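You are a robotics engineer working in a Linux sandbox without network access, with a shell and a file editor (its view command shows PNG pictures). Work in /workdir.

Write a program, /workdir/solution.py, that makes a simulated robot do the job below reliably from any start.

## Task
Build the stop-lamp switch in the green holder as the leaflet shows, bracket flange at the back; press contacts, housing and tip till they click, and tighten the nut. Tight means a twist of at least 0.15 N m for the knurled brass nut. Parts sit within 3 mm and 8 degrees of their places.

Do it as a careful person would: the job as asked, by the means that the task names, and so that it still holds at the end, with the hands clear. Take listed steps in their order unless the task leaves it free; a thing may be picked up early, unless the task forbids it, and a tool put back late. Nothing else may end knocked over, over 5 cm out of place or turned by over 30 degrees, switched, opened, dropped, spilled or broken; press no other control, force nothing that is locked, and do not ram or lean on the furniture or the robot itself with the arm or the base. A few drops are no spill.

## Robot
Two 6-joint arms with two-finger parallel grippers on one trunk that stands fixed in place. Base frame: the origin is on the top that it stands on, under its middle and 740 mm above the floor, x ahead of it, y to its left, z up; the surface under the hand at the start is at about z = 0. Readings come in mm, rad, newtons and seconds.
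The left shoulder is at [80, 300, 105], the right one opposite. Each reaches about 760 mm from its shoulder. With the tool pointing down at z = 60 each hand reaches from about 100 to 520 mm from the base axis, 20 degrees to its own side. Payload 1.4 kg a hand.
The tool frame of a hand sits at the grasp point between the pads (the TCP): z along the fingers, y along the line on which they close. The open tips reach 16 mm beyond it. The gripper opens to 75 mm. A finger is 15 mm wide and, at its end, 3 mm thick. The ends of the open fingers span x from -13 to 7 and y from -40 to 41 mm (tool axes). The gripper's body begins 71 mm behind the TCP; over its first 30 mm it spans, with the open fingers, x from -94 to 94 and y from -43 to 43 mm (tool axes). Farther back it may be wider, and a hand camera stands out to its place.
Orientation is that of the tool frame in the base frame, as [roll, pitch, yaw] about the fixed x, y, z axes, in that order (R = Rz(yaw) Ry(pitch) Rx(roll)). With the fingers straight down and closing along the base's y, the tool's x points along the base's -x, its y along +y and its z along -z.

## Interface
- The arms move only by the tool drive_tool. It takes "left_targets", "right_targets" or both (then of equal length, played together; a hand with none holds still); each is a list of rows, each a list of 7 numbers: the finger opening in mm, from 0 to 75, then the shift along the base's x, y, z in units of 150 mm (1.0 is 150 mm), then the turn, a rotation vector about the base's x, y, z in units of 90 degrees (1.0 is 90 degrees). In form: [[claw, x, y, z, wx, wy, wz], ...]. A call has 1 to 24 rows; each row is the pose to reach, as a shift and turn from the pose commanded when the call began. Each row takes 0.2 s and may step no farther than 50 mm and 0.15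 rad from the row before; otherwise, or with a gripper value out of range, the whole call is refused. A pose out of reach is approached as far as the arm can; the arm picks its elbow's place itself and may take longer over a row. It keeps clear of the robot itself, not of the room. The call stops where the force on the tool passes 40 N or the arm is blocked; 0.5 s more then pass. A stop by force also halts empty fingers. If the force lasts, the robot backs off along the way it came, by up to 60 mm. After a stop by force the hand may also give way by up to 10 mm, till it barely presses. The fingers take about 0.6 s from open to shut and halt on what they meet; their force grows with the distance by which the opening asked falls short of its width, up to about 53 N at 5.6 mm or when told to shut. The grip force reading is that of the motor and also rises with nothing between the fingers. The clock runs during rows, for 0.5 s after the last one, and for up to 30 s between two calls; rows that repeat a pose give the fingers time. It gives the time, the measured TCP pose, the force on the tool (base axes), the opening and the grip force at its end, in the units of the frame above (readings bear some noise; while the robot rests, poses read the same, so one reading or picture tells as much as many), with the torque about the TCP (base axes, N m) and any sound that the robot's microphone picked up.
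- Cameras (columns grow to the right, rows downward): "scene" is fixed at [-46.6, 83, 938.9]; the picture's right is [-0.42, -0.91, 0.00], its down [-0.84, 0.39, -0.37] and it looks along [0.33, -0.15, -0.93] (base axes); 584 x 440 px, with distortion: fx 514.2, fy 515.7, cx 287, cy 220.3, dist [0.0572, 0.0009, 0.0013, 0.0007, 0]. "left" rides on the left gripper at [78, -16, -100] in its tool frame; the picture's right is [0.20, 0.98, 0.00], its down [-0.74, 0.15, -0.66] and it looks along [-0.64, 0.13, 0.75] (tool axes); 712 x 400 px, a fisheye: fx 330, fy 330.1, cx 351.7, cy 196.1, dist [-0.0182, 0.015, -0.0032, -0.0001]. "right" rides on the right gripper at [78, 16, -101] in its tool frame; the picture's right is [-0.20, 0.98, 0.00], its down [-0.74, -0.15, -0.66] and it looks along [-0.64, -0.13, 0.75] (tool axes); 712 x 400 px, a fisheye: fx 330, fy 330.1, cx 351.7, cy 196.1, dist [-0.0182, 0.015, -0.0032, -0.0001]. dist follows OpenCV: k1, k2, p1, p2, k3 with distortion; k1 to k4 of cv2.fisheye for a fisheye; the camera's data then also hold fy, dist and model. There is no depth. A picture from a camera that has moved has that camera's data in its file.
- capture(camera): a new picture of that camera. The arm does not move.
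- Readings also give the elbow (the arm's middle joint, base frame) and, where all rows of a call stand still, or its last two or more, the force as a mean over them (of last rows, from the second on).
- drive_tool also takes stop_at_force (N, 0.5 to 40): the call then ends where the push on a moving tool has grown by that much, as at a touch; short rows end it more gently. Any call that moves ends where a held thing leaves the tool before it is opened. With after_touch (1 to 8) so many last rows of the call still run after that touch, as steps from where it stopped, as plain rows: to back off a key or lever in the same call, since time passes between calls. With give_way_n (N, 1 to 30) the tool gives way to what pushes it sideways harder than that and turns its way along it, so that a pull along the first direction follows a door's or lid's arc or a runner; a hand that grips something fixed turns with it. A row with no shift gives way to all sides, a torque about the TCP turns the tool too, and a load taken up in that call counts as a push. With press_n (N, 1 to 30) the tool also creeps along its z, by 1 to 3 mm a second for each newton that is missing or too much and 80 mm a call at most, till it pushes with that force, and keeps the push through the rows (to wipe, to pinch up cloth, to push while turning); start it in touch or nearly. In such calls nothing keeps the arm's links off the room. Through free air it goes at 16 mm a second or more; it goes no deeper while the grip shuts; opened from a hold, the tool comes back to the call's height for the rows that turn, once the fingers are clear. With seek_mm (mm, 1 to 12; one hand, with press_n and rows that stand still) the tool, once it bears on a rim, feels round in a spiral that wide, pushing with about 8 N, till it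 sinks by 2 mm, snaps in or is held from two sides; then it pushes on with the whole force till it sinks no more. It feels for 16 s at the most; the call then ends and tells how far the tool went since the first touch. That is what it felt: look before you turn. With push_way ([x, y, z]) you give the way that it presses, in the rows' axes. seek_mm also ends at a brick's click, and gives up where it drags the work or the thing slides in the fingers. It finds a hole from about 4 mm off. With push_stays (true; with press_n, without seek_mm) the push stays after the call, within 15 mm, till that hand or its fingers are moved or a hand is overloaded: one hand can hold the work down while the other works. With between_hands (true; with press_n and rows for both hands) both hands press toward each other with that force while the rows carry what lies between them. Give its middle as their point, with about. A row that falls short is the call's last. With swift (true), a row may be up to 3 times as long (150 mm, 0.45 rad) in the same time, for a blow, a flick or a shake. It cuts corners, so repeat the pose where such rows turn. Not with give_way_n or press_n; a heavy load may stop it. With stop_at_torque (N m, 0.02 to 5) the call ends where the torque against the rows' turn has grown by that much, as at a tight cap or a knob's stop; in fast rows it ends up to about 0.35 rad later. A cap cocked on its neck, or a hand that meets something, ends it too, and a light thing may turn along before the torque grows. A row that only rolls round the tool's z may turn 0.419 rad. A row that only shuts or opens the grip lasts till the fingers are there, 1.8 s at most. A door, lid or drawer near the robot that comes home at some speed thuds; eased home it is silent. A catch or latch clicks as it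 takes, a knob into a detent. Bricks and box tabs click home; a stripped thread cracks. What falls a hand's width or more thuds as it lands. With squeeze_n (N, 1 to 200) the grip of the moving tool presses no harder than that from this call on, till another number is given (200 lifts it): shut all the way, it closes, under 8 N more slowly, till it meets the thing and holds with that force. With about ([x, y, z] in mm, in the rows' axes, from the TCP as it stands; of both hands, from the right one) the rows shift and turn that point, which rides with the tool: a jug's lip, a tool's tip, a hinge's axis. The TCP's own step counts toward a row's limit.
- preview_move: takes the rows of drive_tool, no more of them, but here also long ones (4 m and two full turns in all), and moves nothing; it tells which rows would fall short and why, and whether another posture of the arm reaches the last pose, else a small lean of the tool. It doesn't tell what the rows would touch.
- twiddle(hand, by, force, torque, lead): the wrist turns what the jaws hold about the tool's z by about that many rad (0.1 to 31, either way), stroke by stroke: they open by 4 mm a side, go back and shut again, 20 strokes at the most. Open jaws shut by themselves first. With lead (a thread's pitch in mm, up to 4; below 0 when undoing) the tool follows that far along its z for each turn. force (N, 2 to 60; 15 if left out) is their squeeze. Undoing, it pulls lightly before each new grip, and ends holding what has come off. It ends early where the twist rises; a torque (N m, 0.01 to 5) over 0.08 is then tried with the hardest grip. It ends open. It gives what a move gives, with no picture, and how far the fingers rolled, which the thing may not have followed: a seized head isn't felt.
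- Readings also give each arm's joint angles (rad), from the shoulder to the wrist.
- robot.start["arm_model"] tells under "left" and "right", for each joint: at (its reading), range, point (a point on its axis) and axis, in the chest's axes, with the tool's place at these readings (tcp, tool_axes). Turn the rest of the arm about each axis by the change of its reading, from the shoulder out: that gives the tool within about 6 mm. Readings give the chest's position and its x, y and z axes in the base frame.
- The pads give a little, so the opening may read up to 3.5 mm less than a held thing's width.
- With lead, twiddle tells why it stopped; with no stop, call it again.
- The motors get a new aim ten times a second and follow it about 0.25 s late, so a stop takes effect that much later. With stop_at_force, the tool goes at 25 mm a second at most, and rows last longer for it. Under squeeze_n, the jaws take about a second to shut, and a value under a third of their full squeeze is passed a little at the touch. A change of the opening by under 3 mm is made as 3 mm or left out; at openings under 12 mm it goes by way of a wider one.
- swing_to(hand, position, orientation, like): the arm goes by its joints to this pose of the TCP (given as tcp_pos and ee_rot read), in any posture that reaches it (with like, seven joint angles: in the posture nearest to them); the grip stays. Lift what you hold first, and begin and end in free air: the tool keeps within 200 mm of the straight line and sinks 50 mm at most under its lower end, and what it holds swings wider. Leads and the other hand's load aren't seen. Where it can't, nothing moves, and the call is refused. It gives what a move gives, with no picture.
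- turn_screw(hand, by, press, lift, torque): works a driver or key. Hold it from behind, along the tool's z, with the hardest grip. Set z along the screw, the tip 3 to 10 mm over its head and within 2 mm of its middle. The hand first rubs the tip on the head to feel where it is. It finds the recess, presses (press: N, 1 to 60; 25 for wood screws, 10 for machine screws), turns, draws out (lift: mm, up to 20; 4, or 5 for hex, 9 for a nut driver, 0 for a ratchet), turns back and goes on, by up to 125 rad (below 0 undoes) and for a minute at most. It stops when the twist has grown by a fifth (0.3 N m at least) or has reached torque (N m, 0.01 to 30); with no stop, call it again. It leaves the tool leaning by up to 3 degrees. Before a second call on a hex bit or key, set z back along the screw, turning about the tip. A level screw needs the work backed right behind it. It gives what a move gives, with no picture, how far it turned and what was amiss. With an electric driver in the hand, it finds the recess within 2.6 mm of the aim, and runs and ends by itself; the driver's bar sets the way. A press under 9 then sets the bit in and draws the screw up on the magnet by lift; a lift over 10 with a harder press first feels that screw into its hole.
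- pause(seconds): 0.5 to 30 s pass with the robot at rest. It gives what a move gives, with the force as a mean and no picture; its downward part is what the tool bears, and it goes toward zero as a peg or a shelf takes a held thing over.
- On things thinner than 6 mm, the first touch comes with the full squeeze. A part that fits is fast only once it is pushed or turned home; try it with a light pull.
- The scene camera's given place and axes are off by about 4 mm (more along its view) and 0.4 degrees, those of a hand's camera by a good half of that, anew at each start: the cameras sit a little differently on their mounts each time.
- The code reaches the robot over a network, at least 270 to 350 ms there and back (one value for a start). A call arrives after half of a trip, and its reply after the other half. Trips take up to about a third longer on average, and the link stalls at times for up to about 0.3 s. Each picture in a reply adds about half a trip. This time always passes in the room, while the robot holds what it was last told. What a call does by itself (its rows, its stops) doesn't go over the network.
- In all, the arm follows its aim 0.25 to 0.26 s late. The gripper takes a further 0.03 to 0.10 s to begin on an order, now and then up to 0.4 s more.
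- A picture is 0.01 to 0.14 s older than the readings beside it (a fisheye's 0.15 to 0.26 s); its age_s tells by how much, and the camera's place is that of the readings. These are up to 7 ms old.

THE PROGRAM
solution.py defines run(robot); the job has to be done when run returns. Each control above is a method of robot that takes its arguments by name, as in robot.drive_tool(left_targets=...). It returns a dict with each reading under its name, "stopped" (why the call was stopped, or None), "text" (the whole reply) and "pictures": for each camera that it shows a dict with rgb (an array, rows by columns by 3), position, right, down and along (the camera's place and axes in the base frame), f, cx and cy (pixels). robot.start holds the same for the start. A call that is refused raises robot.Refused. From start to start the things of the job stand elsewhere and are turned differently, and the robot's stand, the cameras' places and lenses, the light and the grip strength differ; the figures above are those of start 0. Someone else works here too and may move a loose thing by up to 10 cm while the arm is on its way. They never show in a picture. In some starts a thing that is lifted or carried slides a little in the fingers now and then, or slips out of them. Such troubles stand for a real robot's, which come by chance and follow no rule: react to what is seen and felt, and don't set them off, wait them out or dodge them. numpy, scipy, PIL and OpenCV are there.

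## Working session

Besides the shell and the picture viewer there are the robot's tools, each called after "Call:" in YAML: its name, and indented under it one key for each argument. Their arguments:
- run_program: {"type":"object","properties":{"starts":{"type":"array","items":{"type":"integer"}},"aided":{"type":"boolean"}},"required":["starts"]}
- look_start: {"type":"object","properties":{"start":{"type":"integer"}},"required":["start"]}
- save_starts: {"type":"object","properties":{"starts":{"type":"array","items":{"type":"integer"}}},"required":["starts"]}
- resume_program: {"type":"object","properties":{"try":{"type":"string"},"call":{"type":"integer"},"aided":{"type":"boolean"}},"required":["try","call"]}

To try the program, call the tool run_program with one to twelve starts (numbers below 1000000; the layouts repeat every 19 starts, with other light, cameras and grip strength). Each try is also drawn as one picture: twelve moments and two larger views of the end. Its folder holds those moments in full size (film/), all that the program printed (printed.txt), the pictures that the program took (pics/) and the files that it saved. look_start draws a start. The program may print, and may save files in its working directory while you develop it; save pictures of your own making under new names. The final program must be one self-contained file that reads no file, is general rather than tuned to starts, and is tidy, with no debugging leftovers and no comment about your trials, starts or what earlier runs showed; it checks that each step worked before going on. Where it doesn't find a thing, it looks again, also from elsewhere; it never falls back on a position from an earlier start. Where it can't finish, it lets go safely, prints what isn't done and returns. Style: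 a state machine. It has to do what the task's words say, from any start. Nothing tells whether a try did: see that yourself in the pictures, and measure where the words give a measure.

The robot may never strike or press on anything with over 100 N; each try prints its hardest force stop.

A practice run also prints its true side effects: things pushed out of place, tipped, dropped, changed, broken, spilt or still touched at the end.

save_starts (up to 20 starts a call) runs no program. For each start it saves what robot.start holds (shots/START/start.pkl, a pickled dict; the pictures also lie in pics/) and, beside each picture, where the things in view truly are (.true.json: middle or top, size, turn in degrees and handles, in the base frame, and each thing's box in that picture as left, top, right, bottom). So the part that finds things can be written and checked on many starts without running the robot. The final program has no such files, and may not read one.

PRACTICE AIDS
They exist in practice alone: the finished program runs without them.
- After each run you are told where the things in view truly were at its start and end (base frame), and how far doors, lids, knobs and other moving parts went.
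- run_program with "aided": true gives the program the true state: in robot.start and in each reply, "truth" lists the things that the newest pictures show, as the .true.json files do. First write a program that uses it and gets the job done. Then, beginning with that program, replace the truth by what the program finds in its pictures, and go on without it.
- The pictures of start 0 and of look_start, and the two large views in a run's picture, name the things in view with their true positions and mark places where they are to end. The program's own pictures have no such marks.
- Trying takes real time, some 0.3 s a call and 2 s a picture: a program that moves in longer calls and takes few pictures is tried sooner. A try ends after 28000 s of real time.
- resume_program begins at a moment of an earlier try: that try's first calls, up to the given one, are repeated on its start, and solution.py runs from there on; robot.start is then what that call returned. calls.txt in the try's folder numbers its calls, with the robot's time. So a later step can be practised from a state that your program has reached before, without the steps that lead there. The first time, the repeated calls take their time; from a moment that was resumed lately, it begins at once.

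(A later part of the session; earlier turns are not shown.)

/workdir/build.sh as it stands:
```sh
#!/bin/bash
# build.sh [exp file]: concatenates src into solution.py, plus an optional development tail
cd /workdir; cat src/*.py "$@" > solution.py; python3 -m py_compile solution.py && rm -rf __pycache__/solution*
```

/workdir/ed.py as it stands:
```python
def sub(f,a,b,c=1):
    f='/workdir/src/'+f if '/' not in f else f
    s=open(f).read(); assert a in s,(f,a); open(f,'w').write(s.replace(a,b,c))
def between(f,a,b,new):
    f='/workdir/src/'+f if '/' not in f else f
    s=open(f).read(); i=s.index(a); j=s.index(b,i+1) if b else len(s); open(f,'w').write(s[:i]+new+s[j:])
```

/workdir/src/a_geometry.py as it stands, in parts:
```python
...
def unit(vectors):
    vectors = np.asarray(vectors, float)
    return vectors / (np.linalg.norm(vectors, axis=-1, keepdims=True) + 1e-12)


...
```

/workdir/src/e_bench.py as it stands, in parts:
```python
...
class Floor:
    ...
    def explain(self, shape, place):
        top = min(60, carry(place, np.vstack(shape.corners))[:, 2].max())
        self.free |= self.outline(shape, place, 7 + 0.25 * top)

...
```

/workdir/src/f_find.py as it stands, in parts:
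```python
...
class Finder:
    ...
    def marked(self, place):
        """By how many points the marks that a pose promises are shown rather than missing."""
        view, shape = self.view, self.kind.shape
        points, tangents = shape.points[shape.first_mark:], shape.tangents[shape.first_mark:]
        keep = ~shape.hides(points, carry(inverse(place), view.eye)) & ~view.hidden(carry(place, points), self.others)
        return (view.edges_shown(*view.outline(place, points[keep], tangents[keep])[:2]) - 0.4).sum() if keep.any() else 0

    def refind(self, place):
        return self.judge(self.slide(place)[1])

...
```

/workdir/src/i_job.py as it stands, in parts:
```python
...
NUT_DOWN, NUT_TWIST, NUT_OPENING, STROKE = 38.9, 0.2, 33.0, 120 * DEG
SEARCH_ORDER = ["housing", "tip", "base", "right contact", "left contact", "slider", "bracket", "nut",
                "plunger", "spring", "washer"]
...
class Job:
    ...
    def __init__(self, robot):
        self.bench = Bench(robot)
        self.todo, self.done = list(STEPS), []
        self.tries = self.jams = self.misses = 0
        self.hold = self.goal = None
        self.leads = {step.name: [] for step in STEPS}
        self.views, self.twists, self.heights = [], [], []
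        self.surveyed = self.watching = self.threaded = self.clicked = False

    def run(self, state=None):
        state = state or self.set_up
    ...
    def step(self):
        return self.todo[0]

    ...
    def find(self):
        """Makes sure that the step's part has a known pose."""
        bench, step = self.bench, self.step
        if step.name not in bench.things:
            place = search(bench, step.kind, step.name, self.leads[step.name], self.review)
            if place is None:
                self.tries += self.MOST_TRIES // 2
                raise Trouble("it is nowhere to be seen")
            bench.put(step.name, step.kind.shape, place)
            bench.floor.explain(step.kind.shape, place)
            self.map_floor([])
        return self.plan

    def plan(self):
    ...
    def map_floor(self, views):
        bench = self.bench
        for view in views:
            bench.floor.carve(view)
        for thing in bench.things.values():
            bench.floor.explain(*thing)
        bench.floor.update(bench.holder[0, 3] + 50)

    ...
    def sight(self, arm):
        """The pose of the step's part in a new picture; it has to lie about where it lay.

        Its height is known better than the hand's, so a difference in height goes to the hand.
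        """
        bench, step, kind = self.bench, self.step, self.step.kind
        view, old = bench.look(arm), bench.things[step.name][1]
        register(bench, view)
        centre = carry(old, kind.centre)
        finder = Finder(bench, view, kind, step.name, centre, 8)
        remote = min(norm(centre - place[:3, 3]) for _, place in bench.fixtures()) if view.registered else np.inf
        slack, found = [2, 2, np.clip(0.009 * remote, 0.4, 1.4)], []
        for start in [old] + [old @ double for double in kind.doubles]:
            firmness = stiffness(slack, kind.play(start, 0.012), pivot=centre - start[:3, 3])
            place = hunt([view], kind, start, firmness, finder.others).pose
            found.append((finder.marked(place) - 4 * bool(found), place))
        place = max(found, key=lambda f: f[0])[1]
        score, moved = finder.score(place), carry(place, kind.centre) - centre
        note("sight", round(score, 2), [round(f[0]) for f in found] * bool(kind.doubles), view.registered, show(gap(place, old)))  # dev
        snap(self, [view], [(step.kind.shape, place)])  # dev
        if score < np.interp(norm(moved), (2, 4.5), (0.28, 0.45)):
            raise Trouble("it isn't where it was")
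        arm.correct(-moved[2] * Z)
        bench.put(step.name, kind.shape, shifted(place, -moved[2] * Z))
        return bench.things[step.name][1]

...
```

View /workdir/v/a.png

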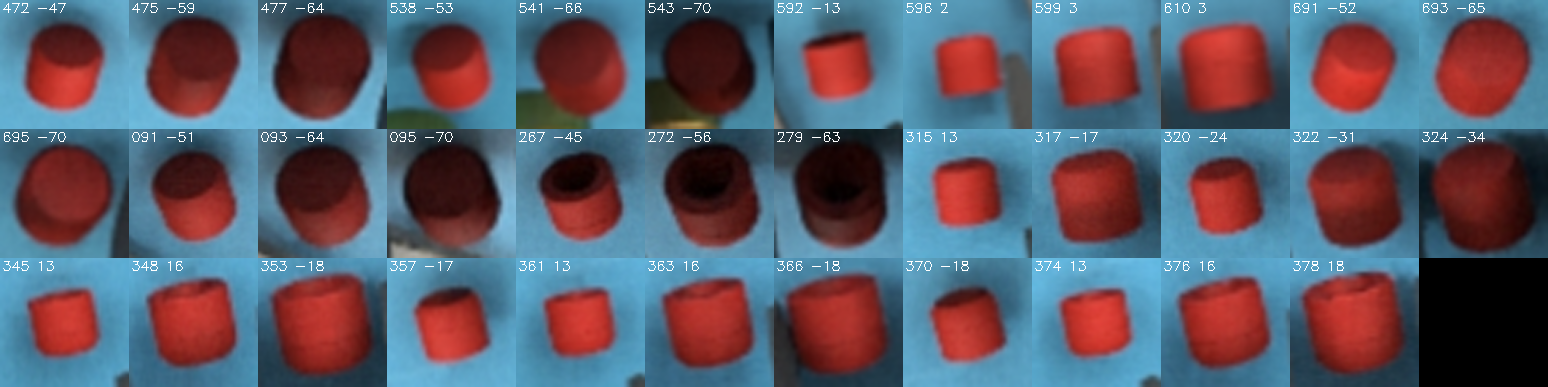

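```bash
cd /workdir && cat > p.py <<'EOF'
from ed import *
sub('f_find.py', '''        """By how many points the marks that a pose promises are shown rather than missing."""
        view, shape = self.view, self.kind.shape
''', '''        """By how many points the marks that a pose promises are shown rather than missing.

        The marks of a round thing are on its ends and tell nothing from the side.
        """
        view, shape = self.view, self.kind.shape
        if self.kind.fold == 0 and abs(unit(view.eye - place[:3, 3]) @ place[:3, 2]) < 0.42:
            return 0
''')
sub('i_job.py', '''            found.append((finder.marked(place) - 4 * bool(found), place))
        place = max(found, key=lambda f: f[0])[1]
''', '''            found.append((finder.marked(place) if kind.doubles else 0, place))
        marks, place = found[0]
        rival_marks, rival = max(found[1:] or found, key=lambda f: f[0])
        self.conviction = min(20, self.conviction + marks - rival_marks)
        if self.conviction < 0:
            place, self.conviction = rival, FIRST_CONVICTION - self.conviction
''')
sub('i_job.py', '''        Its height is known better than the hand's, so a difference in height goes to the hand.
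''', '''        Its height is known better than the hand's, so a difference in height goes to the hand.
        Which way round it lies is settled by the marks in all the pictures of it.
''')
sub('i_job.py', "        self.tries = self.jams = self.misses = 0\n        self.hold = self.goal = None\n        self.leads", "        self.tries = self.jams = self.misses = self.conviction = 0\n        self.hold = self.goal = None\n        self.leads")
sub('i_job.py', "        self.threaded = self.clicked = False\n        self.bench.shunned", "        self.threaded = self.clicked = False\n        self.conviction = FIRST_CONVICTION\n        self.bench.shunned")
sub('i_job.py', "            bench.floor.explain(step.kind.shape, place)\n            self.map_floor([])\n", "            bench.floor.explain(step.kind.shape, place)\n            self.map_floor([])\n            self.conviction = FIRST_CONVICTION\n")
sub('i_job.py', "SEARCH_ORDER = [", "FIRST_CONVICTION = 4\nSEARCH_ORDER = [")
EOF
python3 p.py; for a in "033_start21 316 345" "033_start21 580 640" "033_start22 712 742" "033_start33 246 300" "033_start33 480 515" "033_start24 495 523"; do echo "=== $a"; ./lr $a 170 | grep -vE "== |locate|weigh|carry" | tail -12; done
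```

```text
=== 033_start21 316 345
[317] DROP <-192.6 196.6 80.7 t33 y95>
[325] inspect left contact 0.85 <-127.8 153.2 0.5 t90 y-105>
[325] FOUND left contact [189.  74.   0.] <-127.8 153.2 0.5 t90 y-105> true [176.0, 77.0, 1.0] t90 y164.0
[325] way 25.5 24419 52 {right <-127.8 153.2 0.5 t90 y-105> c2.6 lean8 cl-105 w10 o19 d0.0 tip[ 0.   0.1 23.4]} {right <-49.9 173.8 21.9 t90 y-90> c5.3 lean8 cl-90 w10 o1
[327] sight 0.85 [] False (-2.7 0.6 0.4 | -0.0 0.0 0.3)
[329] sight 0.84 [] False (0.4 -0.4 0.2 | -0.0 0.1 0.3)
[332] sight 0.85 [] False (0.5 -0.1 0.4 | 0.0 0.1 -0.2)
[338] touch (-0.0 0.7 -1.6 | 0.3 0.0 -0.2) [-4.3 -1.5 14. ]
[340] shut 0.0 9.8 39.5
[340] TROUBLE grasp the fingers didn't close on it as planned
=== 033_start21 580 640
[581] DROP <-99.0 37.2 80.0 t21 y170>
[587] leaning 0.55 0.53 <-84.3 23.3 3.9 t79 y71>
[587] inspect spring 0.55 <-83.9 23.0 4.0 t90 y-116>
[593] inspect spring 0.33 <30.8 189.0 4.0 t90 y110>
[603] inspect spring 0.1 <62.6 -46.9 4.0 t90 y180>
[612] FOUND spring [242. -57.   4.] <-83.9 23.0 4.0 t90 y-116> true [227.0, -54.0, 4.0] t90 y64.0
[612] way 18.8 61398 152 {right <-96.4 29.1 4.0 t90 y-116> c4.3 lean30 cl-116 w8 o17 d0.0 tip[ 0.   1.2 13.5]} {right <-188.3 71.6 14.3 t162 y-166> c12.7 lean43 cl-166 w8
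[615] sight 0.0 [] True (-0.0 0.0 0.0 | 0.0 0.0 -0.0)
[615] TROUBLE take it isn't where it was
[623] inspect spring 0.37 <35.1 189.3 -0.2 t0 y-0>
[631] inspect spring 0.14 <-18.8 -9.1 12.0 t90 y180>
[639] inspect spring 0.58 <-91.0 74.7 4.0 t90 y-168>
=== 033_start22 712 742
[713] DROP <-26.6 93.9 74.7 t32 y68>
[719] leaning 0.61 0.82 <-21.4 93.2 5.2 t22 y-144>
[719] inspect washer 0.79 <-21.4 93.2 5.2 t22 y-144>
[719] FOUND washer [282.  13.   6.] <-21.4 93.2 5.2 t22 y-144> true [297.0, 13.0, 6.0] t23 y-26.0
[719] way 15.7 13266 475 {left <-21.4 93.2 5.2 t22 y-65> c5.9 lean20 cl-65 w24 o33 d0.0 tip[ 0.  -4.2  3. ]} {left <-171.7 15.9 -0.0 t0 y15> c6.9 lean30 cl15 w24 o29 d1.0
[723] sight 0.58 [] True (-0.1 0.2 -0.0 | -0.0 -0.1 -0.7)
[725] sight 0.56 [] True (-0.2 -0.2 -0.1 | 0.3 -0.2 -0.3)
[732] sight 0.67 [] True (-0.4 -0.2 -0.1 | 0.5 -0.4 -1.3)
[738] shut 0.0 23.8 0.0
[738] TROUBLE grasp the fingers didn't close on it as planned
=== 033_start33 246 300
[247] DROP <-49.0 133.2 61.7 t71 y74>
[253] inspect plunger 0.2 <149.6 13.9 6.0 t95 y-174>
[261] leaning 0.42 0.54 <-70.4 111.1 9.4 t100 y86>
[261] inspect plunger 0.51 <-70.4 111.1 9.4 t100 y86>
[273] inspect plunger 0.26 <168.2 -191.7 6.0 t95 y-174>
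[287] FOUND plunger [227.  19.   6.] <-70.4 111.1 9.4 t100 y86> true [227.0, 28.0, 7.0] t102 y-95.0
[287] way 13.6 6940 10 {right <-70.4 111.1 9.4 t100 y98> c7.0 lean47 cl99 w6 o14 d0.0 tip[ 0.  -0.8 21.5]} {right <0.0 -0.0 48.0 t0 y30> c6.6 lean52 cl30 w6 o10 d0.0 tip[
[289] sight 0.4 [] True (1.6 -1.1 0.1 | 0.0 -0.0 -1.2)
[292] sight 0.28 [] True (1.3 -0.2 0.1 | -0.0 0.1 0.2)
[294] sight 0.26 [] True (1.1 -1.5 0.0 | -0.0 0.2 -1.9)
[294] TROUBLE take it isn't where it was
[299] review base False
=== 033_start33 480 515
[480] inspect slider 0.79 <14.0 -212.2 7.5 t90 y16>
[480] FOUND slider [ 334. -309.    8.] <14.0 -212.2 7.5 t90 y16> true [334.0, -299.0, 8.0] t90 y105.0
[480] way 16.6 72387 36 {right <14.0 -212.2 7.5 t90 y16> c0.0 lean0 cl16 w15 o24 d0.0 tip[ 0.  -4.5 11.8]} {right <-180.2 29.9 7.5 t90 y60> c5.0 lean0 cl60 w15 o20 d0.0 t
[482] sight 0.86 [28, -7, 2, 9, 0, -1] True (0.6 0.5 0.3 | 0.0 0.1 -0.3)
[484] sight 0.77 [18, -7, -2, 1, -11, -26] True (0.1 0.0 0.2 | 0.1 0.1 0.2)
[486] sight 0.76 [11, -17, -16, -11, -15, -24] True (-0.1 0.2 0.2 | 0.1 0.1 0.0)
[494] shut 14.4 15 35.1
[505] FOUND slider [144. -64.   8.] <-180.2 29.9 7.5 t90 y60> true [145.0, -53.0, 8.0] t90 y150.0
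[505] way 12.0 18698 17 {right <-180.2 29.9 7.5 t90 y60> c2.4 lean30 cl60 w15 o24 d0.0 tip[ 0.  -4.3  9.4]} {right <0.0 0.0 38.6 t0 y180> c9.6 lean60 cl-180 w15 o20 d0.0 
[507] sight 0.8 [17, -4, -9, 5, -11, -3] True (-0.9 -0.1 0.6 | 0.0 -0.1 0.6)
[509] sight 0.75 [25, 16, -6, 0, -15, -6] True (-0.6 -1.9 1.0 | 0.1 -0.0 -0.4)
[511] TROUBLE take the fingers can't get down beside it
=== 033_start24 495 523
[497] DROP <-181.6 142.6 59.9 t45 y85>
[504] inspect plunger 0.72 <-187.5 134.2 6.0 t95 y-96>
[504] FOUND plunger [106.  54.   4.] <-187.5 134.2 6.0 t95 y-96> true [109.0, 60.0, 5.0] t95 y108.0
[504] way 19.1 21887 95 {right <-187.5 134.2 6.0 t95 y81> c1.4 lean5 cl81 w6 o14 d0.0 tip[ 0.   2.5 30.2]} {right <-209.4 7.0 6.0 t95 y-127> c5.2 lean5 cl-126 w6 o10 d1.0
[507] sight 0.74 [] True (0.1 0.5 0.5 | 0.0 -0.0 -0.5)
[510] sight 0.72 [] False (-0.9 0.3 -0.3 | 0.0 0.1 0.3)
[513] sight 0.71 [] False (-1.5 0.7 0.7 | -0.0 -0.2 0.7)
[522] TROUBLE take the fingers can't get down beside it
```

```bash
cd /workdir && : > exp/cfg.py; ./build.sh exp/devtail.py; python3 -c "import solution"
```

```text
(no output)
```

Call:
run_program:
  starts: [76,63,74,72,80,85,58,56,70]

```text
start 76: the program ran to its end; ended at 1374 s after 794 calls; force stops 0; side effects: none; picture: runs/034_start76/film.png
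truly, at the start (base frame, mm): white terminal base middle [326.0, 42.0, 14.0], turned -48.0 degrees; steel spring middle [312.0, -24.0, 7.0], turned 172.0 degrees; yellow slider middle [349.0, -142.0, 8.0], turned -131.0 degrees; black plunger middle [297.0, -14.0, 20.0], turned -107.0 degrees; pedal bracket middle [216.0, -108.0, 2.0], turned 18.0 degrees; steel washer middle [265.0, -223.0, 6.0], turned -98.0 degrees; blue switch housing middle [300.0, -320.0, 26.0], turned 179.0 degrees; knurled brass nut middle [157.0, -307.0, 5.0], turned -72.0 degrees; red rubber tip middle [428.0, -273.0, 6.0], turned 157.0 degrees; fifth switch plunger middle [405.0, 286.0, 31.0], slid to 0.0 (shut 0.0, open 8.0); white door switch middle [402.0, 287.0, 8.0], turned -20.0 degrees; sixth switch plunger middle [406.0, 225.0, 31.0], slid to 0.0 (shut 0.0, open 8.0); third switch plunger middle [325.0, 286.0, 31.0], slid to 0.0 (shut 0.0, open 8.0); white door switch middle [402.0, 224.0, 8.0], turned 7.0 degrees; white door switch middle [322.0, 287.0, 8.0], turned -20.0 degrees; fourth switch plunger middle [326.0, 224.0, 31.0], slid to 0.0 (shut 0.0, open 8.0)
truly, at the end (base frame, mm): white terminal base middle [318.0, -80.0, 25.0], turned 89.0 degrees; black plunger middle [318.0, -80.0, 69.0], turned -142.0 degrees; pedal bracket middle [320.0, -80.0, 51.0], turned -95.0 degrees; steel washer middle [318.0, -80.0, 63.0], turned -25.0 degrees; blue switch housing middle [318.0, -80.0, 51.0], turned -91.0 degrees; knurled brass nut middle [318.0, -80.0, 69.0], turned -129.0 degrees; red rubber tip middle [318.0, -80.0, 88.0], turned 22.0 degrees; first switch plunger middle [246.0, 289.0, 31.0], slid to 0.0 (shut 0.0, open 8.0); white door switch middle [242.0, 289.0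, 8.0], turned 13.0 degrees; third switch plunger middle [325.0, 286.0, 31.0], slid to 0.0 (shut 0.0, open 8.0); white door switch middle [322.0, 287.0, 8.0], turned -20.0 degrees; second switch plunger middle [246.0, 224.0, 31.0], slid to 0.0 (shut 0.0, open 8.0); white door switch middle [242.0, 224.0, 8.0], turned 1.0 degrees; fourth switch plunger middle [326.0, 224.0, 31.0], slid to 0.0 (shut 0.0, open 8.0); white door switch middle [322.0, 224.0, 8.0], turned -4.0 degrees; fifth switch plunger middle [405.0, 286.0, 31.0], slid to 0.0 (shut 0.0, open 8.0)
truly, parts that move: fifth switch plunger slides from 0 (shut) to 8 (open) mm: 0 at the start, 0 to 0 on the way, 0 at the end; sixth switch plunger slides from 0 (shut) to 8 (open) mm: 0 at the start, 0 to 0 on the way, 0 at the end; third switch plunger slides from 0 (shut) to 8 (open) mm: 0 at the start, 0 to 0 on the way, 0 at the end; fourth switch plunger slides from 0 (shut) to 8 (open) mm: 0 at the start, 0 to 0 on the way, 0 at the end; first switch plunger slides from 0 (shut) to 8 (open) mm: 0 at the start, 0 to 0 on the way, 0 at the end; second switch plunger slides from 0 (shut) to 8 (open) mm: 0 at the start, 0 to 0 on the way, 0 at the end
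nut: tightened with 0.20 N m
The switch is built.

start 63: the program ran to its end; ended at 1285 s after 763 calls; force stops 0; side effects: none; picture: runs/034_start63/film.png
truly, at the start (base frame, mm): white terminal base middle [345.0, 119.0, 14.0], turned -23.0 degrees; steel spring middle [279.0, 172.0, 7.0], turned 12.0 degrees; yellow slider middle [76.0, 24.0, 8.0], turned -22.0 degrees; black plunger middle [173.0, -118.0, 20.0], turned -170.0 degrees; pedal bracket middle [96.0, -122.0, 2.0], turned 20.0 degrees; steel washer middle [213.0, -247.0, 18.0], turned -90.0 degrees; blue switch housing middle [323.0, -260.0, 26.0], turned 56.0 degrees; knurled brass nut middle [278.0, -139.0, 5.0], turned -159.0 degrees; red rubber tip middle [267.0, -296.0, 6.0], turned 91.0 degrees; fifth switch plunger middle [355.0, 286.0, 31.0], slid to 0.0 (shut 0.0, open 8.0); white door switch middle [352.0, 287.0, 8.0], turned -20.0 degrees; sixth switch plunger middle [356.0, 225.0, 31.0], slid to 0.0 (shut 0.0, open 8.0); white door switch middle [352.0, 224.0, 8.0], turned 7.0 degrees; leaflet middle [513.0, -189.0, 133.0], turned -94.0 degrees; third switch plunger middle [275.0, 286.0, 31.0], slid to 0.0 (shut 0.0, open 8.0); white door switch middle [272.0, 287.0, 8.0], turned -20.0 degrees
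truly, at the end (base frame, mm): white terminal base middle [268.0, -80.0, 25.0], turned -91.0 degrees; black plunger middle [267.0, -80.0, 69.0], turned 78.0 degrees; pedal bracket middle [269.0, -80.0, 51.0], turned -91.0 degrees; steel washer middle [268.0, -80.0, 63.0], turned -74.0 degrees; blue switch housing middle [268.0, -80.0, 51.0], turned 90.0 degrees; knurled brass nut middle [268.0, -80.0, 69.0], turned -154.0 degrees; red rubber tip middle [267.0, -80.0, 88.0], turned 45.0 degrees; third switch plunger middle [275.0, 286.0, 31.0], slid to 0.0 (shut 0.0, open 8.0); white door switch middle [272.0, 287.0, 8.0], turned -20.0 degrees; white door switch middle [192.0, 289.0, 8.0], turned 13.0 degrees; fifth switch plunger middle [355.0, 286.0, 31.0], slid to 0.0 (shut 0.0, open 8.0); fourth switch plunger middle [276.0, 224.0, 31.0], slid to 0.0 (shut 0.0, open 8.0); white door switch middle [352.0, 287.0, 8.0], turned -20.0 degrees; white door switch middle [272.0, 224.0, 8.0], turned -4.0 degrees; white door switch middle [192.0, 224.0, 8.0], turned 1.0 degrees; sixth switch plunger middle [356.0, 225.0, 31.0], slid to 0.0 (shut 0.0, open 8.0)
truly, parts that move: fifth switch plunger slides from 0 (shut) to 8 (open) mm: 0 at the start, 0 to 0 on the way, 0 at the end; sixth switch plunger slides from 0 (shut) to 8 (open) mm: 0 at the start, 0 to 0 on the way, 0 at the end; third switch plunger slides from 0 (shut) to 8 (open) mm: 0 at the start, 0 to 0 on the way, 0 at the end; fourth switch plunger slides from 0 (shut) to 8 (open) mm: 0 at the start, 0 to 0 on the way, 0 at the end; first switch plunger slides from 0 (shut) to 8 (open) mm: 0 at the start, 0 to 0 on the way, 0 at the end; second switch plunger slides from 0 (shut) to 8 (open) mm: 0 at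 the start, 0 to 0 on the way, 0 at the end
nut: tightened with 0.21 N m
The switch is built.

start 74: the program ran to its end; ended at 1396 s after 818 calls; force stops 0; side effects: none; picture: runs/034_start74/film.png
truly, at the start (base frame, mm): white terminal base middle [74.0, 91.0, 14.0], turned -136.0 degrees; yellow slider middle [325.0, 88.0, 8.0], turned 29.0 degrees; black plunger middle [254.0, 107.0, 20.0], turned -179.0 degrees; pedal bracket middle [103.0, -116.0, 2.0], turned -126.0 degrees; steel washer middle [210.0, -213.0, 6.0], turned -81.0 degrees; blue switch housing middle [302.0, -8.0, 26.0], turned -17.0 degrees; knurled brass nut middle [252.0, -348.0, 5.0], turned 17.0 degrees; red rubber tip middle [316.0, -138.0, 6.0], turned 86.0 degrees; fifth switch plunger middle [355.0, 286.0, 31.0], slid to 0.0 (shut 0.0, open 8.0); white door switch middle [352.0, 287.0, 8.0], turned -20.0 degrees; sixth switch plunger middle [356.0, 225.0, 31.0], slid to 0.0 (shut 0.0, open 8.0); white door switch middle [352.0, 224.0, 8.0], turned 7.0 degrees; third switch plunger middle [275.0, 286.0, 31.0], slid to 0.0 (shut 0.0, open 8.0); white door switch middle [272.0, 287.0, 8.0], turned -20.0 degrees; leaflet middle [507.0, 430.0, 133.0], turned -90.0 degrees; fourth switch plunger middle [276.0, 224.0, 31.0], slid to 0.0 (shut 0.0, open 8.0)
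truly, at the end (base frame, mm): white terminal base middle [268.0, -80.0, 25.0], turned 89.0 degrees; black plunger middle [268.0, -80.0, 69.0], turned 164.0 degrees; pedal bracket middle [270.0, -80.0, 51.0], turned -96.0 degrees; steel washer middle [268.0, -81.0, 63.0], turned -109.0 degrees; blue switch housing middle [268.0, -80.0, 51.0], turned 89.0 degrees; knurled brass nut middle [268.0, -80.0, 69.0], turned -60.0 degrees; red rubber tip middle [268.0, -80.0, 88.0], turned -34.0 degrees; third switch plunger middle [275.0, 286.0, 31.0], slid to 0.0 (shut 0.0, open 8.0); white door switch middle [272.0, 287.0, 8.0], turned -20.0 degrees; white door switch middle [192.0, 289.0, 8.0], turned 13.0 degrees; fifth switch plunger middle [355.0, 286.0, 31.0], slid to 0.0 (shut 0.0, open 8.0); white door switch middle [352.0, 287.0, 8.0], turned -20.0 degrees; fourth switch plunger middle [276.0, 224.0, 31.0], slid to 0.0 (shut 0.0, open 8.0); white door switch middle [272.0, 224.0, 8.0], turned -4.0 degrees; white door switch middle [192.0, 224.0, 8.0], turned 1.0 degrees; sixth switch plunger middle [356.0, 225.0, 31.0], slid to 0.0 (shut 0.0, open 8.0)
truly, parts that move: fifth switch plunger slides from 0 (shut) to 8 (open) mm: 0 at the start, 0 to 0 on the way, 0 at the end; sixth switch plunger slides from 0 (shut) to 8 (open) mm: 0 at the start, 0 to 0 on the way, 0 at the end; third switch plunger slides from 0 (shut) to 8 (open) mm: 0 at the start, 0 to 0 on the way, 0 at the end; fourth switch plunger slides from 0 (shut) to 8 (open) mm: 0 at the start, 0 to 0 on the way, 0 at the end; first switch plunger slides from 0 (shut) to 8 (open) mm: 0 at the start, 0 to 0 on the way, 0 at the end; second switch plunger slides from 0 (shut) to 8 (open) mm: 0 at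 the start, 0 to 0 on the way, 0 at the end
nut: stopped in row 21 (right hand): the held thing left the tool; the commanded pose is now the measured one
nut: tightened with 0.23 N m
The switch is built.

start 72: the program ran to its end; ended at 1475 s after 849 calls; force stops 0; side effects: none; picture: runs/034_start72/film.png
truly, at the start (base frame, mm): white terminal base middle [322.0, 72.0, 14.0], turned 134.0 degrees; steel spring middle [281.0, -27.0, 7.0], turned 176.0 degrees; yellow slider middle [276.0, -119.0, 8.0], turned 22.0 degrees; black plunger middle [188.0, -45.0, 20.0], turned -148.0 degrees; pedal bracket middle [250.0, -350.0, 2.0], turned -81.0 degrees; steel washer middle [255.0, -215.0, 6.0], turned -98.0 degrees; brass contact middle [263.0, 97.0, 20.0], turned -90.0 degrees; brass contact middle [263.0, 59.0, 20.0], turned -90.0 degrees; blue switch housing middle [361.0, -6.0, 26.0], turned -106.0 degrees; knurled brass nut middle [322.0, -384.0, 5.0], turned -147.0 degrees; red rubber tip middle [177.0, -168.0, 6.0], turned -14.0 degrees; fifth switch plunger middle [405.0, 286.0, 31.0], slid to 0.0 (shut 0.0, open 8.0); white door switch middle [402.0, 287.0, 8.0], turned -20.0 degrees; sixth switch plunger middle [406.0, 225.0, 31.0], slid to 0.0 (shut 0.0, open 8.0); third switch plunger middle [325.0, 286.0, 31.0], slid to 0.0 (shut 0.0, open 8.0); white door switch middle [402.0, 224.0, 8.0], turned 7.0 degrees
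truly, at the end (base frame, mm): white terminal base middle [318.0, -80.0, 25.0], turned -90.0 degrees; black plunger middle [318.0, -80.0, 69.0], turned 101.0 degrees; pedal bracket middle [320.0, -80.0, 51.0], turned -94.0 degrees; steel washer middle [319.0, -80.0, 63.0], turned 117.0 degrees; blue switch housing middle [318.0, -80.0, 51.0], turned -90.0 degrees; knurled brass nut middle [318.0, -80.0, 69.0], turned 86.0 degrees; red rubber tip middle [319.0, -80.0, 88.0], turned -119.0 degrees; first switch plunger middle [246.0, 289.0, 31.0], slid to 0.0 (shut 0.0, open 8.0); white door switch middle [242.0, 289.0, 8.0], turned 13.0 degrees; third switch plunger middle [325.0, 286.0, 31.0], slid to 0.0 (shut 0.0, open 8.0); white door switch middle [322.0, 287.0, 8.0], turned -20.0 degrees; second switch plunger middle [246.0, 224.0, 31.0], slid to 0.0 (shut 0.0, open 8.0); white door switch middle [242.0, 224.0, 8.0], turned 1.0 degrees; fourth switch plunger middle [326.0, 224.0, 31.0], slid to 0.0 (shut 0.0, open 8.0); white door switch middle [322.0, 224.0, 8.0], turned -4.0 degrees; fifth switch plunger middle [405.0, 286.0, 31.0], slid to 0.0 (shut 0.0, open 8.0)
truly, parts that move: fifth switch plunger slides from 0 (shut) to 8 (open) mm: 0 at the start, 0 to 0 on the way, 0 at the end; sixth switch plunger slides from 0 (shut) to 8 (open) mm: 0 at the start, 0 to 0 on the way, 0 at the end; third switch plunger slides from 0 (shut) to 8 (open) mm: 0 at the start, 0 to 0 on the way, 0 at the end; first switch plunger slides from 0 (shut) to 8 (open) mm: 0 at the start, 0 to 0 on the way, 0 at the end; second switch plunger slides from 0 (shut) to 8 (open) mm: 0 at the start, 0 to 0 on the way, 0 at the end; fourth switch plunger slides from 0 (shut) to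 8 (open) mm: 0 at the start, 0 to 0 on the way, 0 at the end
washer: the fingers didn't close on it as planned
nut: tightened with 0.21 N m
The switch is built.

start 80: the program ran to its end; ended at 2569 s after 1376 calls; force stops 0; side effects: none; picture: runs/034_start80/film.png
truly, at the start (base frame, mm): white terminal base middle [259.0, -76.0, 14.0], turned -100.0 degrees; steel spring middle [449.0, 103.0, 7.0], turned -69.0 degrees; yellow slider middle [339.0, 132.0, 8.0], turned -16.0 degrees; black plunger middle [318.0, -292.0, 20.0], turned -94.0 degrees; pedal bracket middle [157.0, -112.0, 2.0], turned -68.0 degrees; steel washer middle [263.0, -247.0, 18.0], turned -90.0 degrees; brass contact middle [263.0, 97.0, 20.0], turned -90.0 degrees; brass contact middle [263.0, 59.0, 20.0], turned -90.0 degrees; blue switch housing middle [274.0, -378.0, 26.0], turned -118.0 degrees; knurled brass nut middle [350.0, -153.0, 5.0], turned -120.0 degrees; red rubber tip middle [375.0, 8.0, 6.0], turned -87.0 degrees; fifth switch plunger middle [405.0, 286.0, 31.0], slid to 0.0 (shut 0.0, open 8.0); white door switch middle [402.0, 287.0, 8.0], turned -20.0 degrees; sixth switch plunger middle [406.0, 225.0, 31.0], slid to 0.0 (shut 0.0, open 8.0); third switch plunger middle [325.0, 286.0, 31.0], slid to 0.0 (shut 0.0, open 8.0); white door switch middle [402.0, 224.0, 8.0], turned 7.0 degrees
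truly, at the end (base frame, mm): white terminal base middle [321.0, -46.0, 37.0], turned 89.0 degrees; black plunger middle [315.0, -10.0, 12.0], turned -167.0 degrees; pedal bracket middle [319.0, -25.0, 22.0], turned 84.0 degrees; steel washer middle [316.0, -15.0, 15.0], turned 91.0 degrees; blue switch housing middle [318.0, -25.0, 23.0], turned -91.0 degrees; knurled brass nut middle [315.0, -10.0, 12.0], turned 176.0 degrees; red rubber tip middle [318.0, -75.0, 14.0], turned -1.0 degrees; first switch plunger middle [246.0, 289.0, 31.0], slid to 0.0 (shut 0.0, open 8.0); white door switch middle [242.0, 289.0, 8.0], turned 13.0 degrees; third switch plunger middle [325.0, 286.0, 31.0], slid to 0.0 (shut 0.0, open 8.0); white door switch middle [322.0, 287.0, 8.0], turned -20.0 degrees; second switch plunger middle [246.0, 224.0, 31.0], slid to 0.0 (shut 0.0, open 8.0); white door switch middle [242.0, 224.0, 8.0], turned 1.0 degrees; sixth switch plunger middle [406.0, 225.0, 31.0], slid to 0.0 (shut 0.0, open 8.0); white door switch middle [402.0, 224.0, 8.0], turned 7.0 degrees; leaflet middle [523.0, -167.0, 133.0], turned -94.0 degrees
truly, parts that move: fifth switch plunger slides from 0 (shut) to 8 (open) mm: 0 at the start, 0 to 0 on the way, 0 at the end; sixth switch plunger slides from 0 (shut) to 8 (open) mm: 0 at the start, 0 to 0 on the way, 0 at the end; third switch plunger slides from 0 (shut) to 8 (open) mm: 0 at the start, 0 to 0 on the way, 0 at the end; first switch plunger slides from 0 (shut) to 8 (open) mm: 0 at the start, 0 to 0 on the way, 0 at the end; second switch plunger slides from 0 (shut) to 8 (open) mm: 0 at the start, 0 to 0 on the way, 0 at the end; fourth switch plunger slides from 0 (shut) to 8 (open) mm: 0 at the start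, 0 to 0 on the way, 0 at the end
spring: it isn't where it was
spring: it isn't where it was
housing: it isn't where it was
nut: tightened with 0.29 N m
tip: it doesn't sit in its place
tip: it is nowhere to be seen
tip: it is nowhere to be seen
Not done: tip

start 85: the program ran to its end; ended at 1633 s after 965 calls; force stops 0; side effects: none; picture: runs/034_start85/film.png
truly, at the start (base frame, mm): white terminal base middle [243.0, 171.0, 14.0], turned 35.0 degrees; steel spring middle [325.0, 124.0, 7.0], turned 8.0 degrees; yellow slider middle [177.0, 44.0, 8.0], turned -138.0 degrees; black plunger middle [331.0, -12.0, 20.0], turned -156.0 degrees; pedal bracket middle [285.0, -192.0, 17.0], turned -47.0 degrees; steel washer middle [263.0, -247.0, 18.0], turned -90.0 degrees; brass contact middle [263.0, 97.0, 20.0], turned -90.0 degrees; brass contact middle [263.0, 59.0, 20.0], turned -90.0 degrees; blue switch housing middle [159.0, -251.0, 26.0], turned -142.0 degrees; knurled brass nut middle [416.0, -218.0, 5.0], turned 135.0 degrees; red rubber tip middle [346.0, 70.0, 6.0], turned -24.0 degrees; fifth switch plunger middle [405.0, 286.0, 31.0], slid to 0.0 (shut 0.0, open 8.0); white door switch middle [402.0, 287.0, 8.0], turned -20.0 degrees; sixth switch plunger middle [406.0, 225.0, 31.0], slid to 0.0 (shut 0.0, open 8.0); third switch plunger middle [325.0, 286.0, 31.0], slid to 0.0 (shut 0.0, open 8.0); white door switch middle [402.0, 224.0, 8.0], turned 7.0 degrees
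truly, at the end (base frame, mm): white terminal base middle [318.0, -80.0, 25.0], turned -90.0 degrees; black plunger middle [319.0, -80.0, 69.0], turned 135.0 degrees; pedal bracket middle [320.0, -80.0, 51.0], turned -93.0 degrees; steel washer middle [318.0, -80.0, 63.0], turned 140.0 degrees; blue switch housing middle [318.0, -80.0, 51.0], turned -90.0 degrees; knurled brass nut middle [318.0, -80.0, 69.0], turned 95.0 degrees; red rubber tip middle [318.0, -80.0, 88.0], turned 111.0 degrees; white door switch middle [242.0, 289.0, 8.0], turned 13.0 degrees; white door switch middle [322.0, 287.0, 8.0], turned -20.0 degrees; white door switch middle [242.0, 224.0, 8.0], turned 1.0 degrees; white door switch middle [322.0, 224.0, 8.0], turned -4.0 degrees; white door switch middle [402.0, 287.0, 8.0], turned -20.0 degrees; white door switch middle [402.0, 224.0, 8.0], turned 7.0 degrees; leaflet middle [557.0, 430.0, 133.0], turned -90.0 degrees; leaflet middle [575.0, -30.0, 133.0], turned -85.0 degrees
truly, parts that move: fifth switch plunger slides from 0 (shut) to 8 (open) mm: 0 at the start, 0 to 0 on the way, 0 at the end; sixth switch plunger slides from 0 (shut) to 8 (open) mm: 0 at the start, 0 to 0 on the way, 0 at the end; third switch plunger slides from 0 (shut) to 8 (open) mm: 0 at the start, 0 to 0 on the way, 0 at the end; first switch plunger slides from 0 (shut) to 8 (open) mm: 0 at the start, 0 to 0 on the way, 0 at the end; second switch plunger slides from 0 (shut) to 8 (open) mm: 0 at the start, 0 to 0 on the way, 0 at the end; fourth switch plunger slides from 0 (shut) to 8 (open) mm: 0 at the start, 0 to 0 on the way, 0 at the end
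base: stopped in row 14 (right hand): the held thing left the tool; the commanded pose is now the measured one
base: it has left the fingers
slider: stopped in row 8 (right hand): the held thing left the tool; the commanded pose is now the measured one
nut: tightened with 0.27 N m
The switch is built.

start 58: the program ran to its end; ended at 1321 s after 616 calls; force stops 0; side effects: none; picture: runs/034_start58/film.png
truly, at the start (base frame, mm): white terminal base middle [363.0, -43.0, 14.0], turned 69.0 degrees; steel spring middle [358.0, 44.0, 7.0], turned 178.0 degrees; yellow slider middle [410.0, 160.0, 8.0], turned -40.0 degrees; black plunger middle [309.0, -36.0, 28.0], turned -43.0 degrees; pedal bracket middle [106.0, -115.0, 2.0], turned 40.0 degrees; steel washer middle [270.0, -228.0, 6.0], turned -99.0 degrees; brass contact middle [263.0, 97.0, 20.0], turned -90.0 degrees; blue switch housing middle [247.0, -88.0, 26.0], turned -145.0 degrees; knurled brass nut middle [326.0, -176.0, 5.0], turned 153.0 degrees; red rubber tip middle [317.0, -325.0, 6.0], turned 109.0 degrees; fifth switch plunger middle [405.0, 286.0, 31.0], slid to 0.0 (shut 0.0, open 8.0); white door switch middle [402.0, 287.0, 8.0], turned -20.0 degrees; sixth switch plunger middle [406.0, 225.0, 31.0], slid to 0.0 (shut 0.0, open 8.0); third switch plunger middle [325.0, 286.0, 31.0], slid to 0.0 (shut 0.0, open 8.0); white door switch middle [402.0, 224.0, 8.0], turned 7.0 degrees; white door switch middle [322.0, 287.0, 8.0], turned -20.0 degrees
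truly, at the end (base frame, mm): white terminal base middle [318.0, -80.0, 25.0], turned 90.0 degrees; steel spring middle [319.0, -80.0, 36.0], turned 119.0 degrees; yellow slider middle [319.0, -80.0, 46.0], turned -1.0 degrees; black plunger middle [297.0, -53.0, 11.0], turned -80.0 degrees; pedal bracket middle [106.0, -115.0, 2.0], turned 40.0 degrees; steel washer middle [270.0, -228.0, 6.0], turned -99.0 degrees; brass contact middle [318.0, -71.0, 29.0], turned -94.0 degrees; brass contact middle [318.0, -89.0, 29.0], turned -90.0 degrees; blue switch housing middle [247.0, -88.0, 26.0], turned -145.0 degrees; knurled brass nut middle [326.0, -176.0, 5.0], turned 153.0 degrees; red rubber tip middle [317.0, -325.0, 6.0], turned 109.0 degrees; first switch plunger middle [246.0, 289.0, 31.0], slid to 0.0 (shut 0.0, open 8.0); white door switch middle [242.0, 289.0, 8.0], turned 13.0 degrees; third switch plunger middle [325.0, 286.0, 31.0], slid to 0.0 (shut 0.0, open 8.0); white door switch middle [322.0, 287.0, 8.0], turned -20.0 degrees; second switch plunger middle [246.0, 224.0, 31.0], slid to 0.0 (shut 0.0, open 8.0)
truly, parts that move: fifth switch plunger slides from 0 (shut) to 8 (open) mm: 0 at the start, 0 to 0 on the way, 0 at the end; sixth switch plunger slides from 0 (shut) to 8 (open) mm: 0 at the start, 0 to 0 on the way, 0 at the end; third switch plunger slides from 0 (shut) to 8 (open) mm: 0 at the start, 0 to 0 on the way, 0 at the end; first switch plunger slides from 0 (shut) to 8 (open) mm: 0 at the start, 0 to 0 on the way, 0 at the end; second switch plunger slides from 0 (shut) to 8 (open) mm: 0 at the start, 0 to 0 on the way, 0 at the end; fourth switch plunger slides from 0 (shut) to 8 (open) mm: 0 at the start, 0 to 0 on the way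, 0 at the end
plunger: it is nowhere to be seen
Not done: plunger, housing, bracket, washer, nut, tip

start 56: the program ran to its end; ended at 1560 s after 901 calls; force stops 0; side effects: none; picture: runs/034_start56/film.png
truly, at the start (base frame, mm): white terminal base middle [181.0, 17.0, 14.0], turned 120.0 degrees; steel spring middle [328.0, 25.0, 7.0], turned -5.0 degrees; yellow slider middle [215.0, -53.0, 8.0], turned 30.0 degrees; black plunger middle [420.0, -226.0, 20.0], turned 122.0 degrees; pedal bracket middle [100.0, -88.0, 2.0], turned 9.0 degrees; steel washer middle [263.0, -247.0, 18.0], turned -90.0 degrees; brass contact middle [263.0, 97.0, 20.0], turned -90.0 degrees; blue switch housing middle [337.0, -345.0, 26.0], turned 56.0 degrees; knurled brass nut middle [358.0, -218.0, 5.0], turned 10.0 degrees; red rubber tip middle [343.0, 73.0, 6.0], turned -78.0 degrees; fifth switch plunger middle [405.0, 286.0, 31.0], slid to 0.0 (shut 0.0, open 8.0); white door switch middle [402.0, 287.0, 8.0], turned -20.0 degrees; sixth switch plunger middle [406.0, 225.0, 31.0], slid to 0.0 (shut 0.0, open 8.0); third switch plunger middle [325.0, 286.0, 31.0], slid to 0.0 (shut 0.0, open 8.0); white door switch middle [402.0, 224.0, 8.0], turned 7.0 degrees; white door switch middle [322.0, 287.0, 8.0], turned -20.0 degrees
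truly, at the end (base frame, mm): white terminal base middle [318.0, -80.0, 25.0], turned 89.0 degrees; black plunger middle [319.0, -80.0, 69.0], turned 101.0 degrees; pedal bracket middle [320.0, -80.0, 51.0], turned -94.0 degrees; steel washer middle [318.0, -80.0, 63.0], turned -83.0 degrees; blue switch housing middle [318.0, -80.0, 51.0], turned 89.0 degrees; knurled brass nut middle [318.0, -80.0, 69.0], turned 120.0 degrees; red rubber tip middle [318.0, -80.0, 88.0], turned -93.0 degrees; first switch plunger middle [246.0, 289.0, 31.0], slid to 0.0 (shut 0.0, open 8.0); white door switch middle [242.0, 289.0, 8.0], turned 13.0 degrees; third switch plunger middle [325.0, 286.0, 31.0], slid to 0.0 (shut 0.0, open 8.0); white door switch middle [322.0, 287.0, 8.0], turned -20.0 degrees; second switch plunger middle [246.0, 224.0, 31.0], slid to 0.0 (shut 0.0, open 8.0); white door switch middle [242.0, 224.0, 8.0], turned 1.0 degrees; fourth switch plunger middle [326.0, 224.0, 31.0], slid to 0.0 (shut 0.0, open 8.0); white door switch middle [322.0, 224.0, 8.0], turned -4.0 degrees; fifth switch plunger middle [405.0, 286.0, 31.0], slid to 0.0 (shut 0.0, open 8.0)
truly, parts that move: fifth switch plunger slides from 0 (shut) to 8 (open) mm: 0 at the start, 0 to 0 on the way, 0 at the end; sixth switch plunger slides from 0 (shut) to 8 (open) mm: 0 at the start, 0 to 0 on the way, 0 at the end; third switch plunger slides from 0 (shut) to 8 (open) mm: 0 at the start, 0 to 0 on the way, 0 at the end; first switch plunger slides from 0 (shut) to 8 (open) mm: 0 at the start, 0 to 0 on the way, 0 at the end; second switch plunger slides from 0 (shut) to 8 (open) mm: 0 at the start, 0 to 0 on the way, 0 at the end; fourth switch plunger slides from 0 (shut) to 8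 (open) mm: 0 at the start, 0 to 0 on the way, 0 at the end
spring: it isn't where it was
nut: tightened with 0.23 N m
The switch is built.

start 70: the program ran to its end; ended at 41 s after 38 calls; force stops 0; side effects: none; picture: runs/034_start70/film.png
truly, at the start (base frame, mm): white terminal base middle [370.0, 87.0, 14.0], turned 98.0 degrees; steel spring middle [192.0, -129.0, 7.0], turned -74.0 degrees; yellow slider middle [289.0, 144.0, 8.0], turned -20.0 degrees; black plunger middle [300.0, -49.0, 28.0], turned -161.0 degrees; pedal bracket middle [276.0, -321.0, 2.0], turned -143.0 degrees; steel washer middle [266.0, -222.0, 6.0], turned -97.0 degrees; brass contact middle [263.0, 97.0, 20.0], turned -90.0 degrees; brass contact middle [263.0, 59.0, 20.0], turned -90.0 degrees; blue switch housing middle [243.0, -92.0, 26.0], turned 59.0 degrees; knurled brass nut middle [155.0, -100.0, 5.0], turned -92.0 degrees; red rubber tip middle [194.0, 48.0, 6.0], turned -149.0 degrees; fifth switch plunger middle [405.0, 286.0, 31.0], slid to 0.0 (shut 0.0, open 8.0); white door switch middle [402.0, 287.0, 8.0], turned -20.0 degrees; sixth switch plunger middle [406.0, 225.0, 31.0], slid to 0.0 (shut 0.0, open 8.0); third switch plunger middle [325.0, 286.0, 31.0], slid to 0.0 (shut 0.0, open 8.0); white door switch middle [402.0, 224.0, 8.0], turned 7.0 degrees
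truly, at the end (base frame, mm): white terminal base middle [370.0, 87.0, 14.0], turned 98.0 degrees; steel spring middle [192.0, -129.0, 7.0], turned -74.0 degrees; yellow slider middle [289.0, 144.0, 8.0], turned -20.0 degrees; black plunger middle [300.0, -49.0, 28.0], turned -161.0 degrees; pedal bracket middle [276.0, -321.0, 2.0], turned -143.0 degrees; steel washer middle [266.0, -222.0, 6.0], turned -97.0 degrees; brass contact middle [263.0, 97.0, 20.0], turned -90.0 degrees; brass contact middle [263.0, 59.0, 20.0], turned -90.0 degrees; blue switch housing middle [243.0, -92.0, 26.0], turned 59.0 degrees; knurled brass nut middle [155.0, -100.0, 5.0], turned -92.0 degrees; red rubber tip middle [194.0, 48.0, 6.0], turned -149.0 degrees; first switch plunger middle [246.0, 289.0, 31.0], slid to 0.0 (shut 0.0, open 8.0); white door switch middle [242.0, 289.0, 8.0], turned 13.0 degrees; third switch plunger middle [325.0, 286.0, 31.0], slid to 0.0 (shut 0.0, open 8.0); white door switch middle [322.0, 287.0, 8.0], turned -20.0 degrees; second switch plunger middle [246.0, 224.0, 31.0], slid to 0.0 (shut 0.0, open 8.0)
truly, parts that move: fifth switch plunger slides from 0 (shut) to 8 (open) mm: 0 at the start, 0 to 0 on the way, 0 at the end; sixth switch plunger slides from 0 (shut) to 8 (open) mm: 0 at the start, 0 to 0 on the way, 0 at the end; third switch plunger slides from 0 (shut) to 8 (open) mm: 0 at the start, 0 to 0 on the way, 0 at the end; first switch plunger slides from 0 (shut) to 8 (open) mm: 0 at the start, 0 to 0 on the way, 0 at the end; second switch plunger slides from 0 (shut) to 8 (open) mm: 0 at the start, 0 to 0 on the way, 0 at the end
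base: the holder doesn't show
base: the holder doesn't show
base: the holder doesn't show
base: the holder doesn't show
base: the holder doesn't show
base: the holder doesn't show
base: the holder doesn't show
base: the holder doesn't show
base: the holder doesn't show
base: the holder doesn't show
base: the holder doesn't show
base: the holder doesn't show
Not done: base, right contact, left contact, spring, slider, plunger, housing, bracket, washer, nut, tip
```

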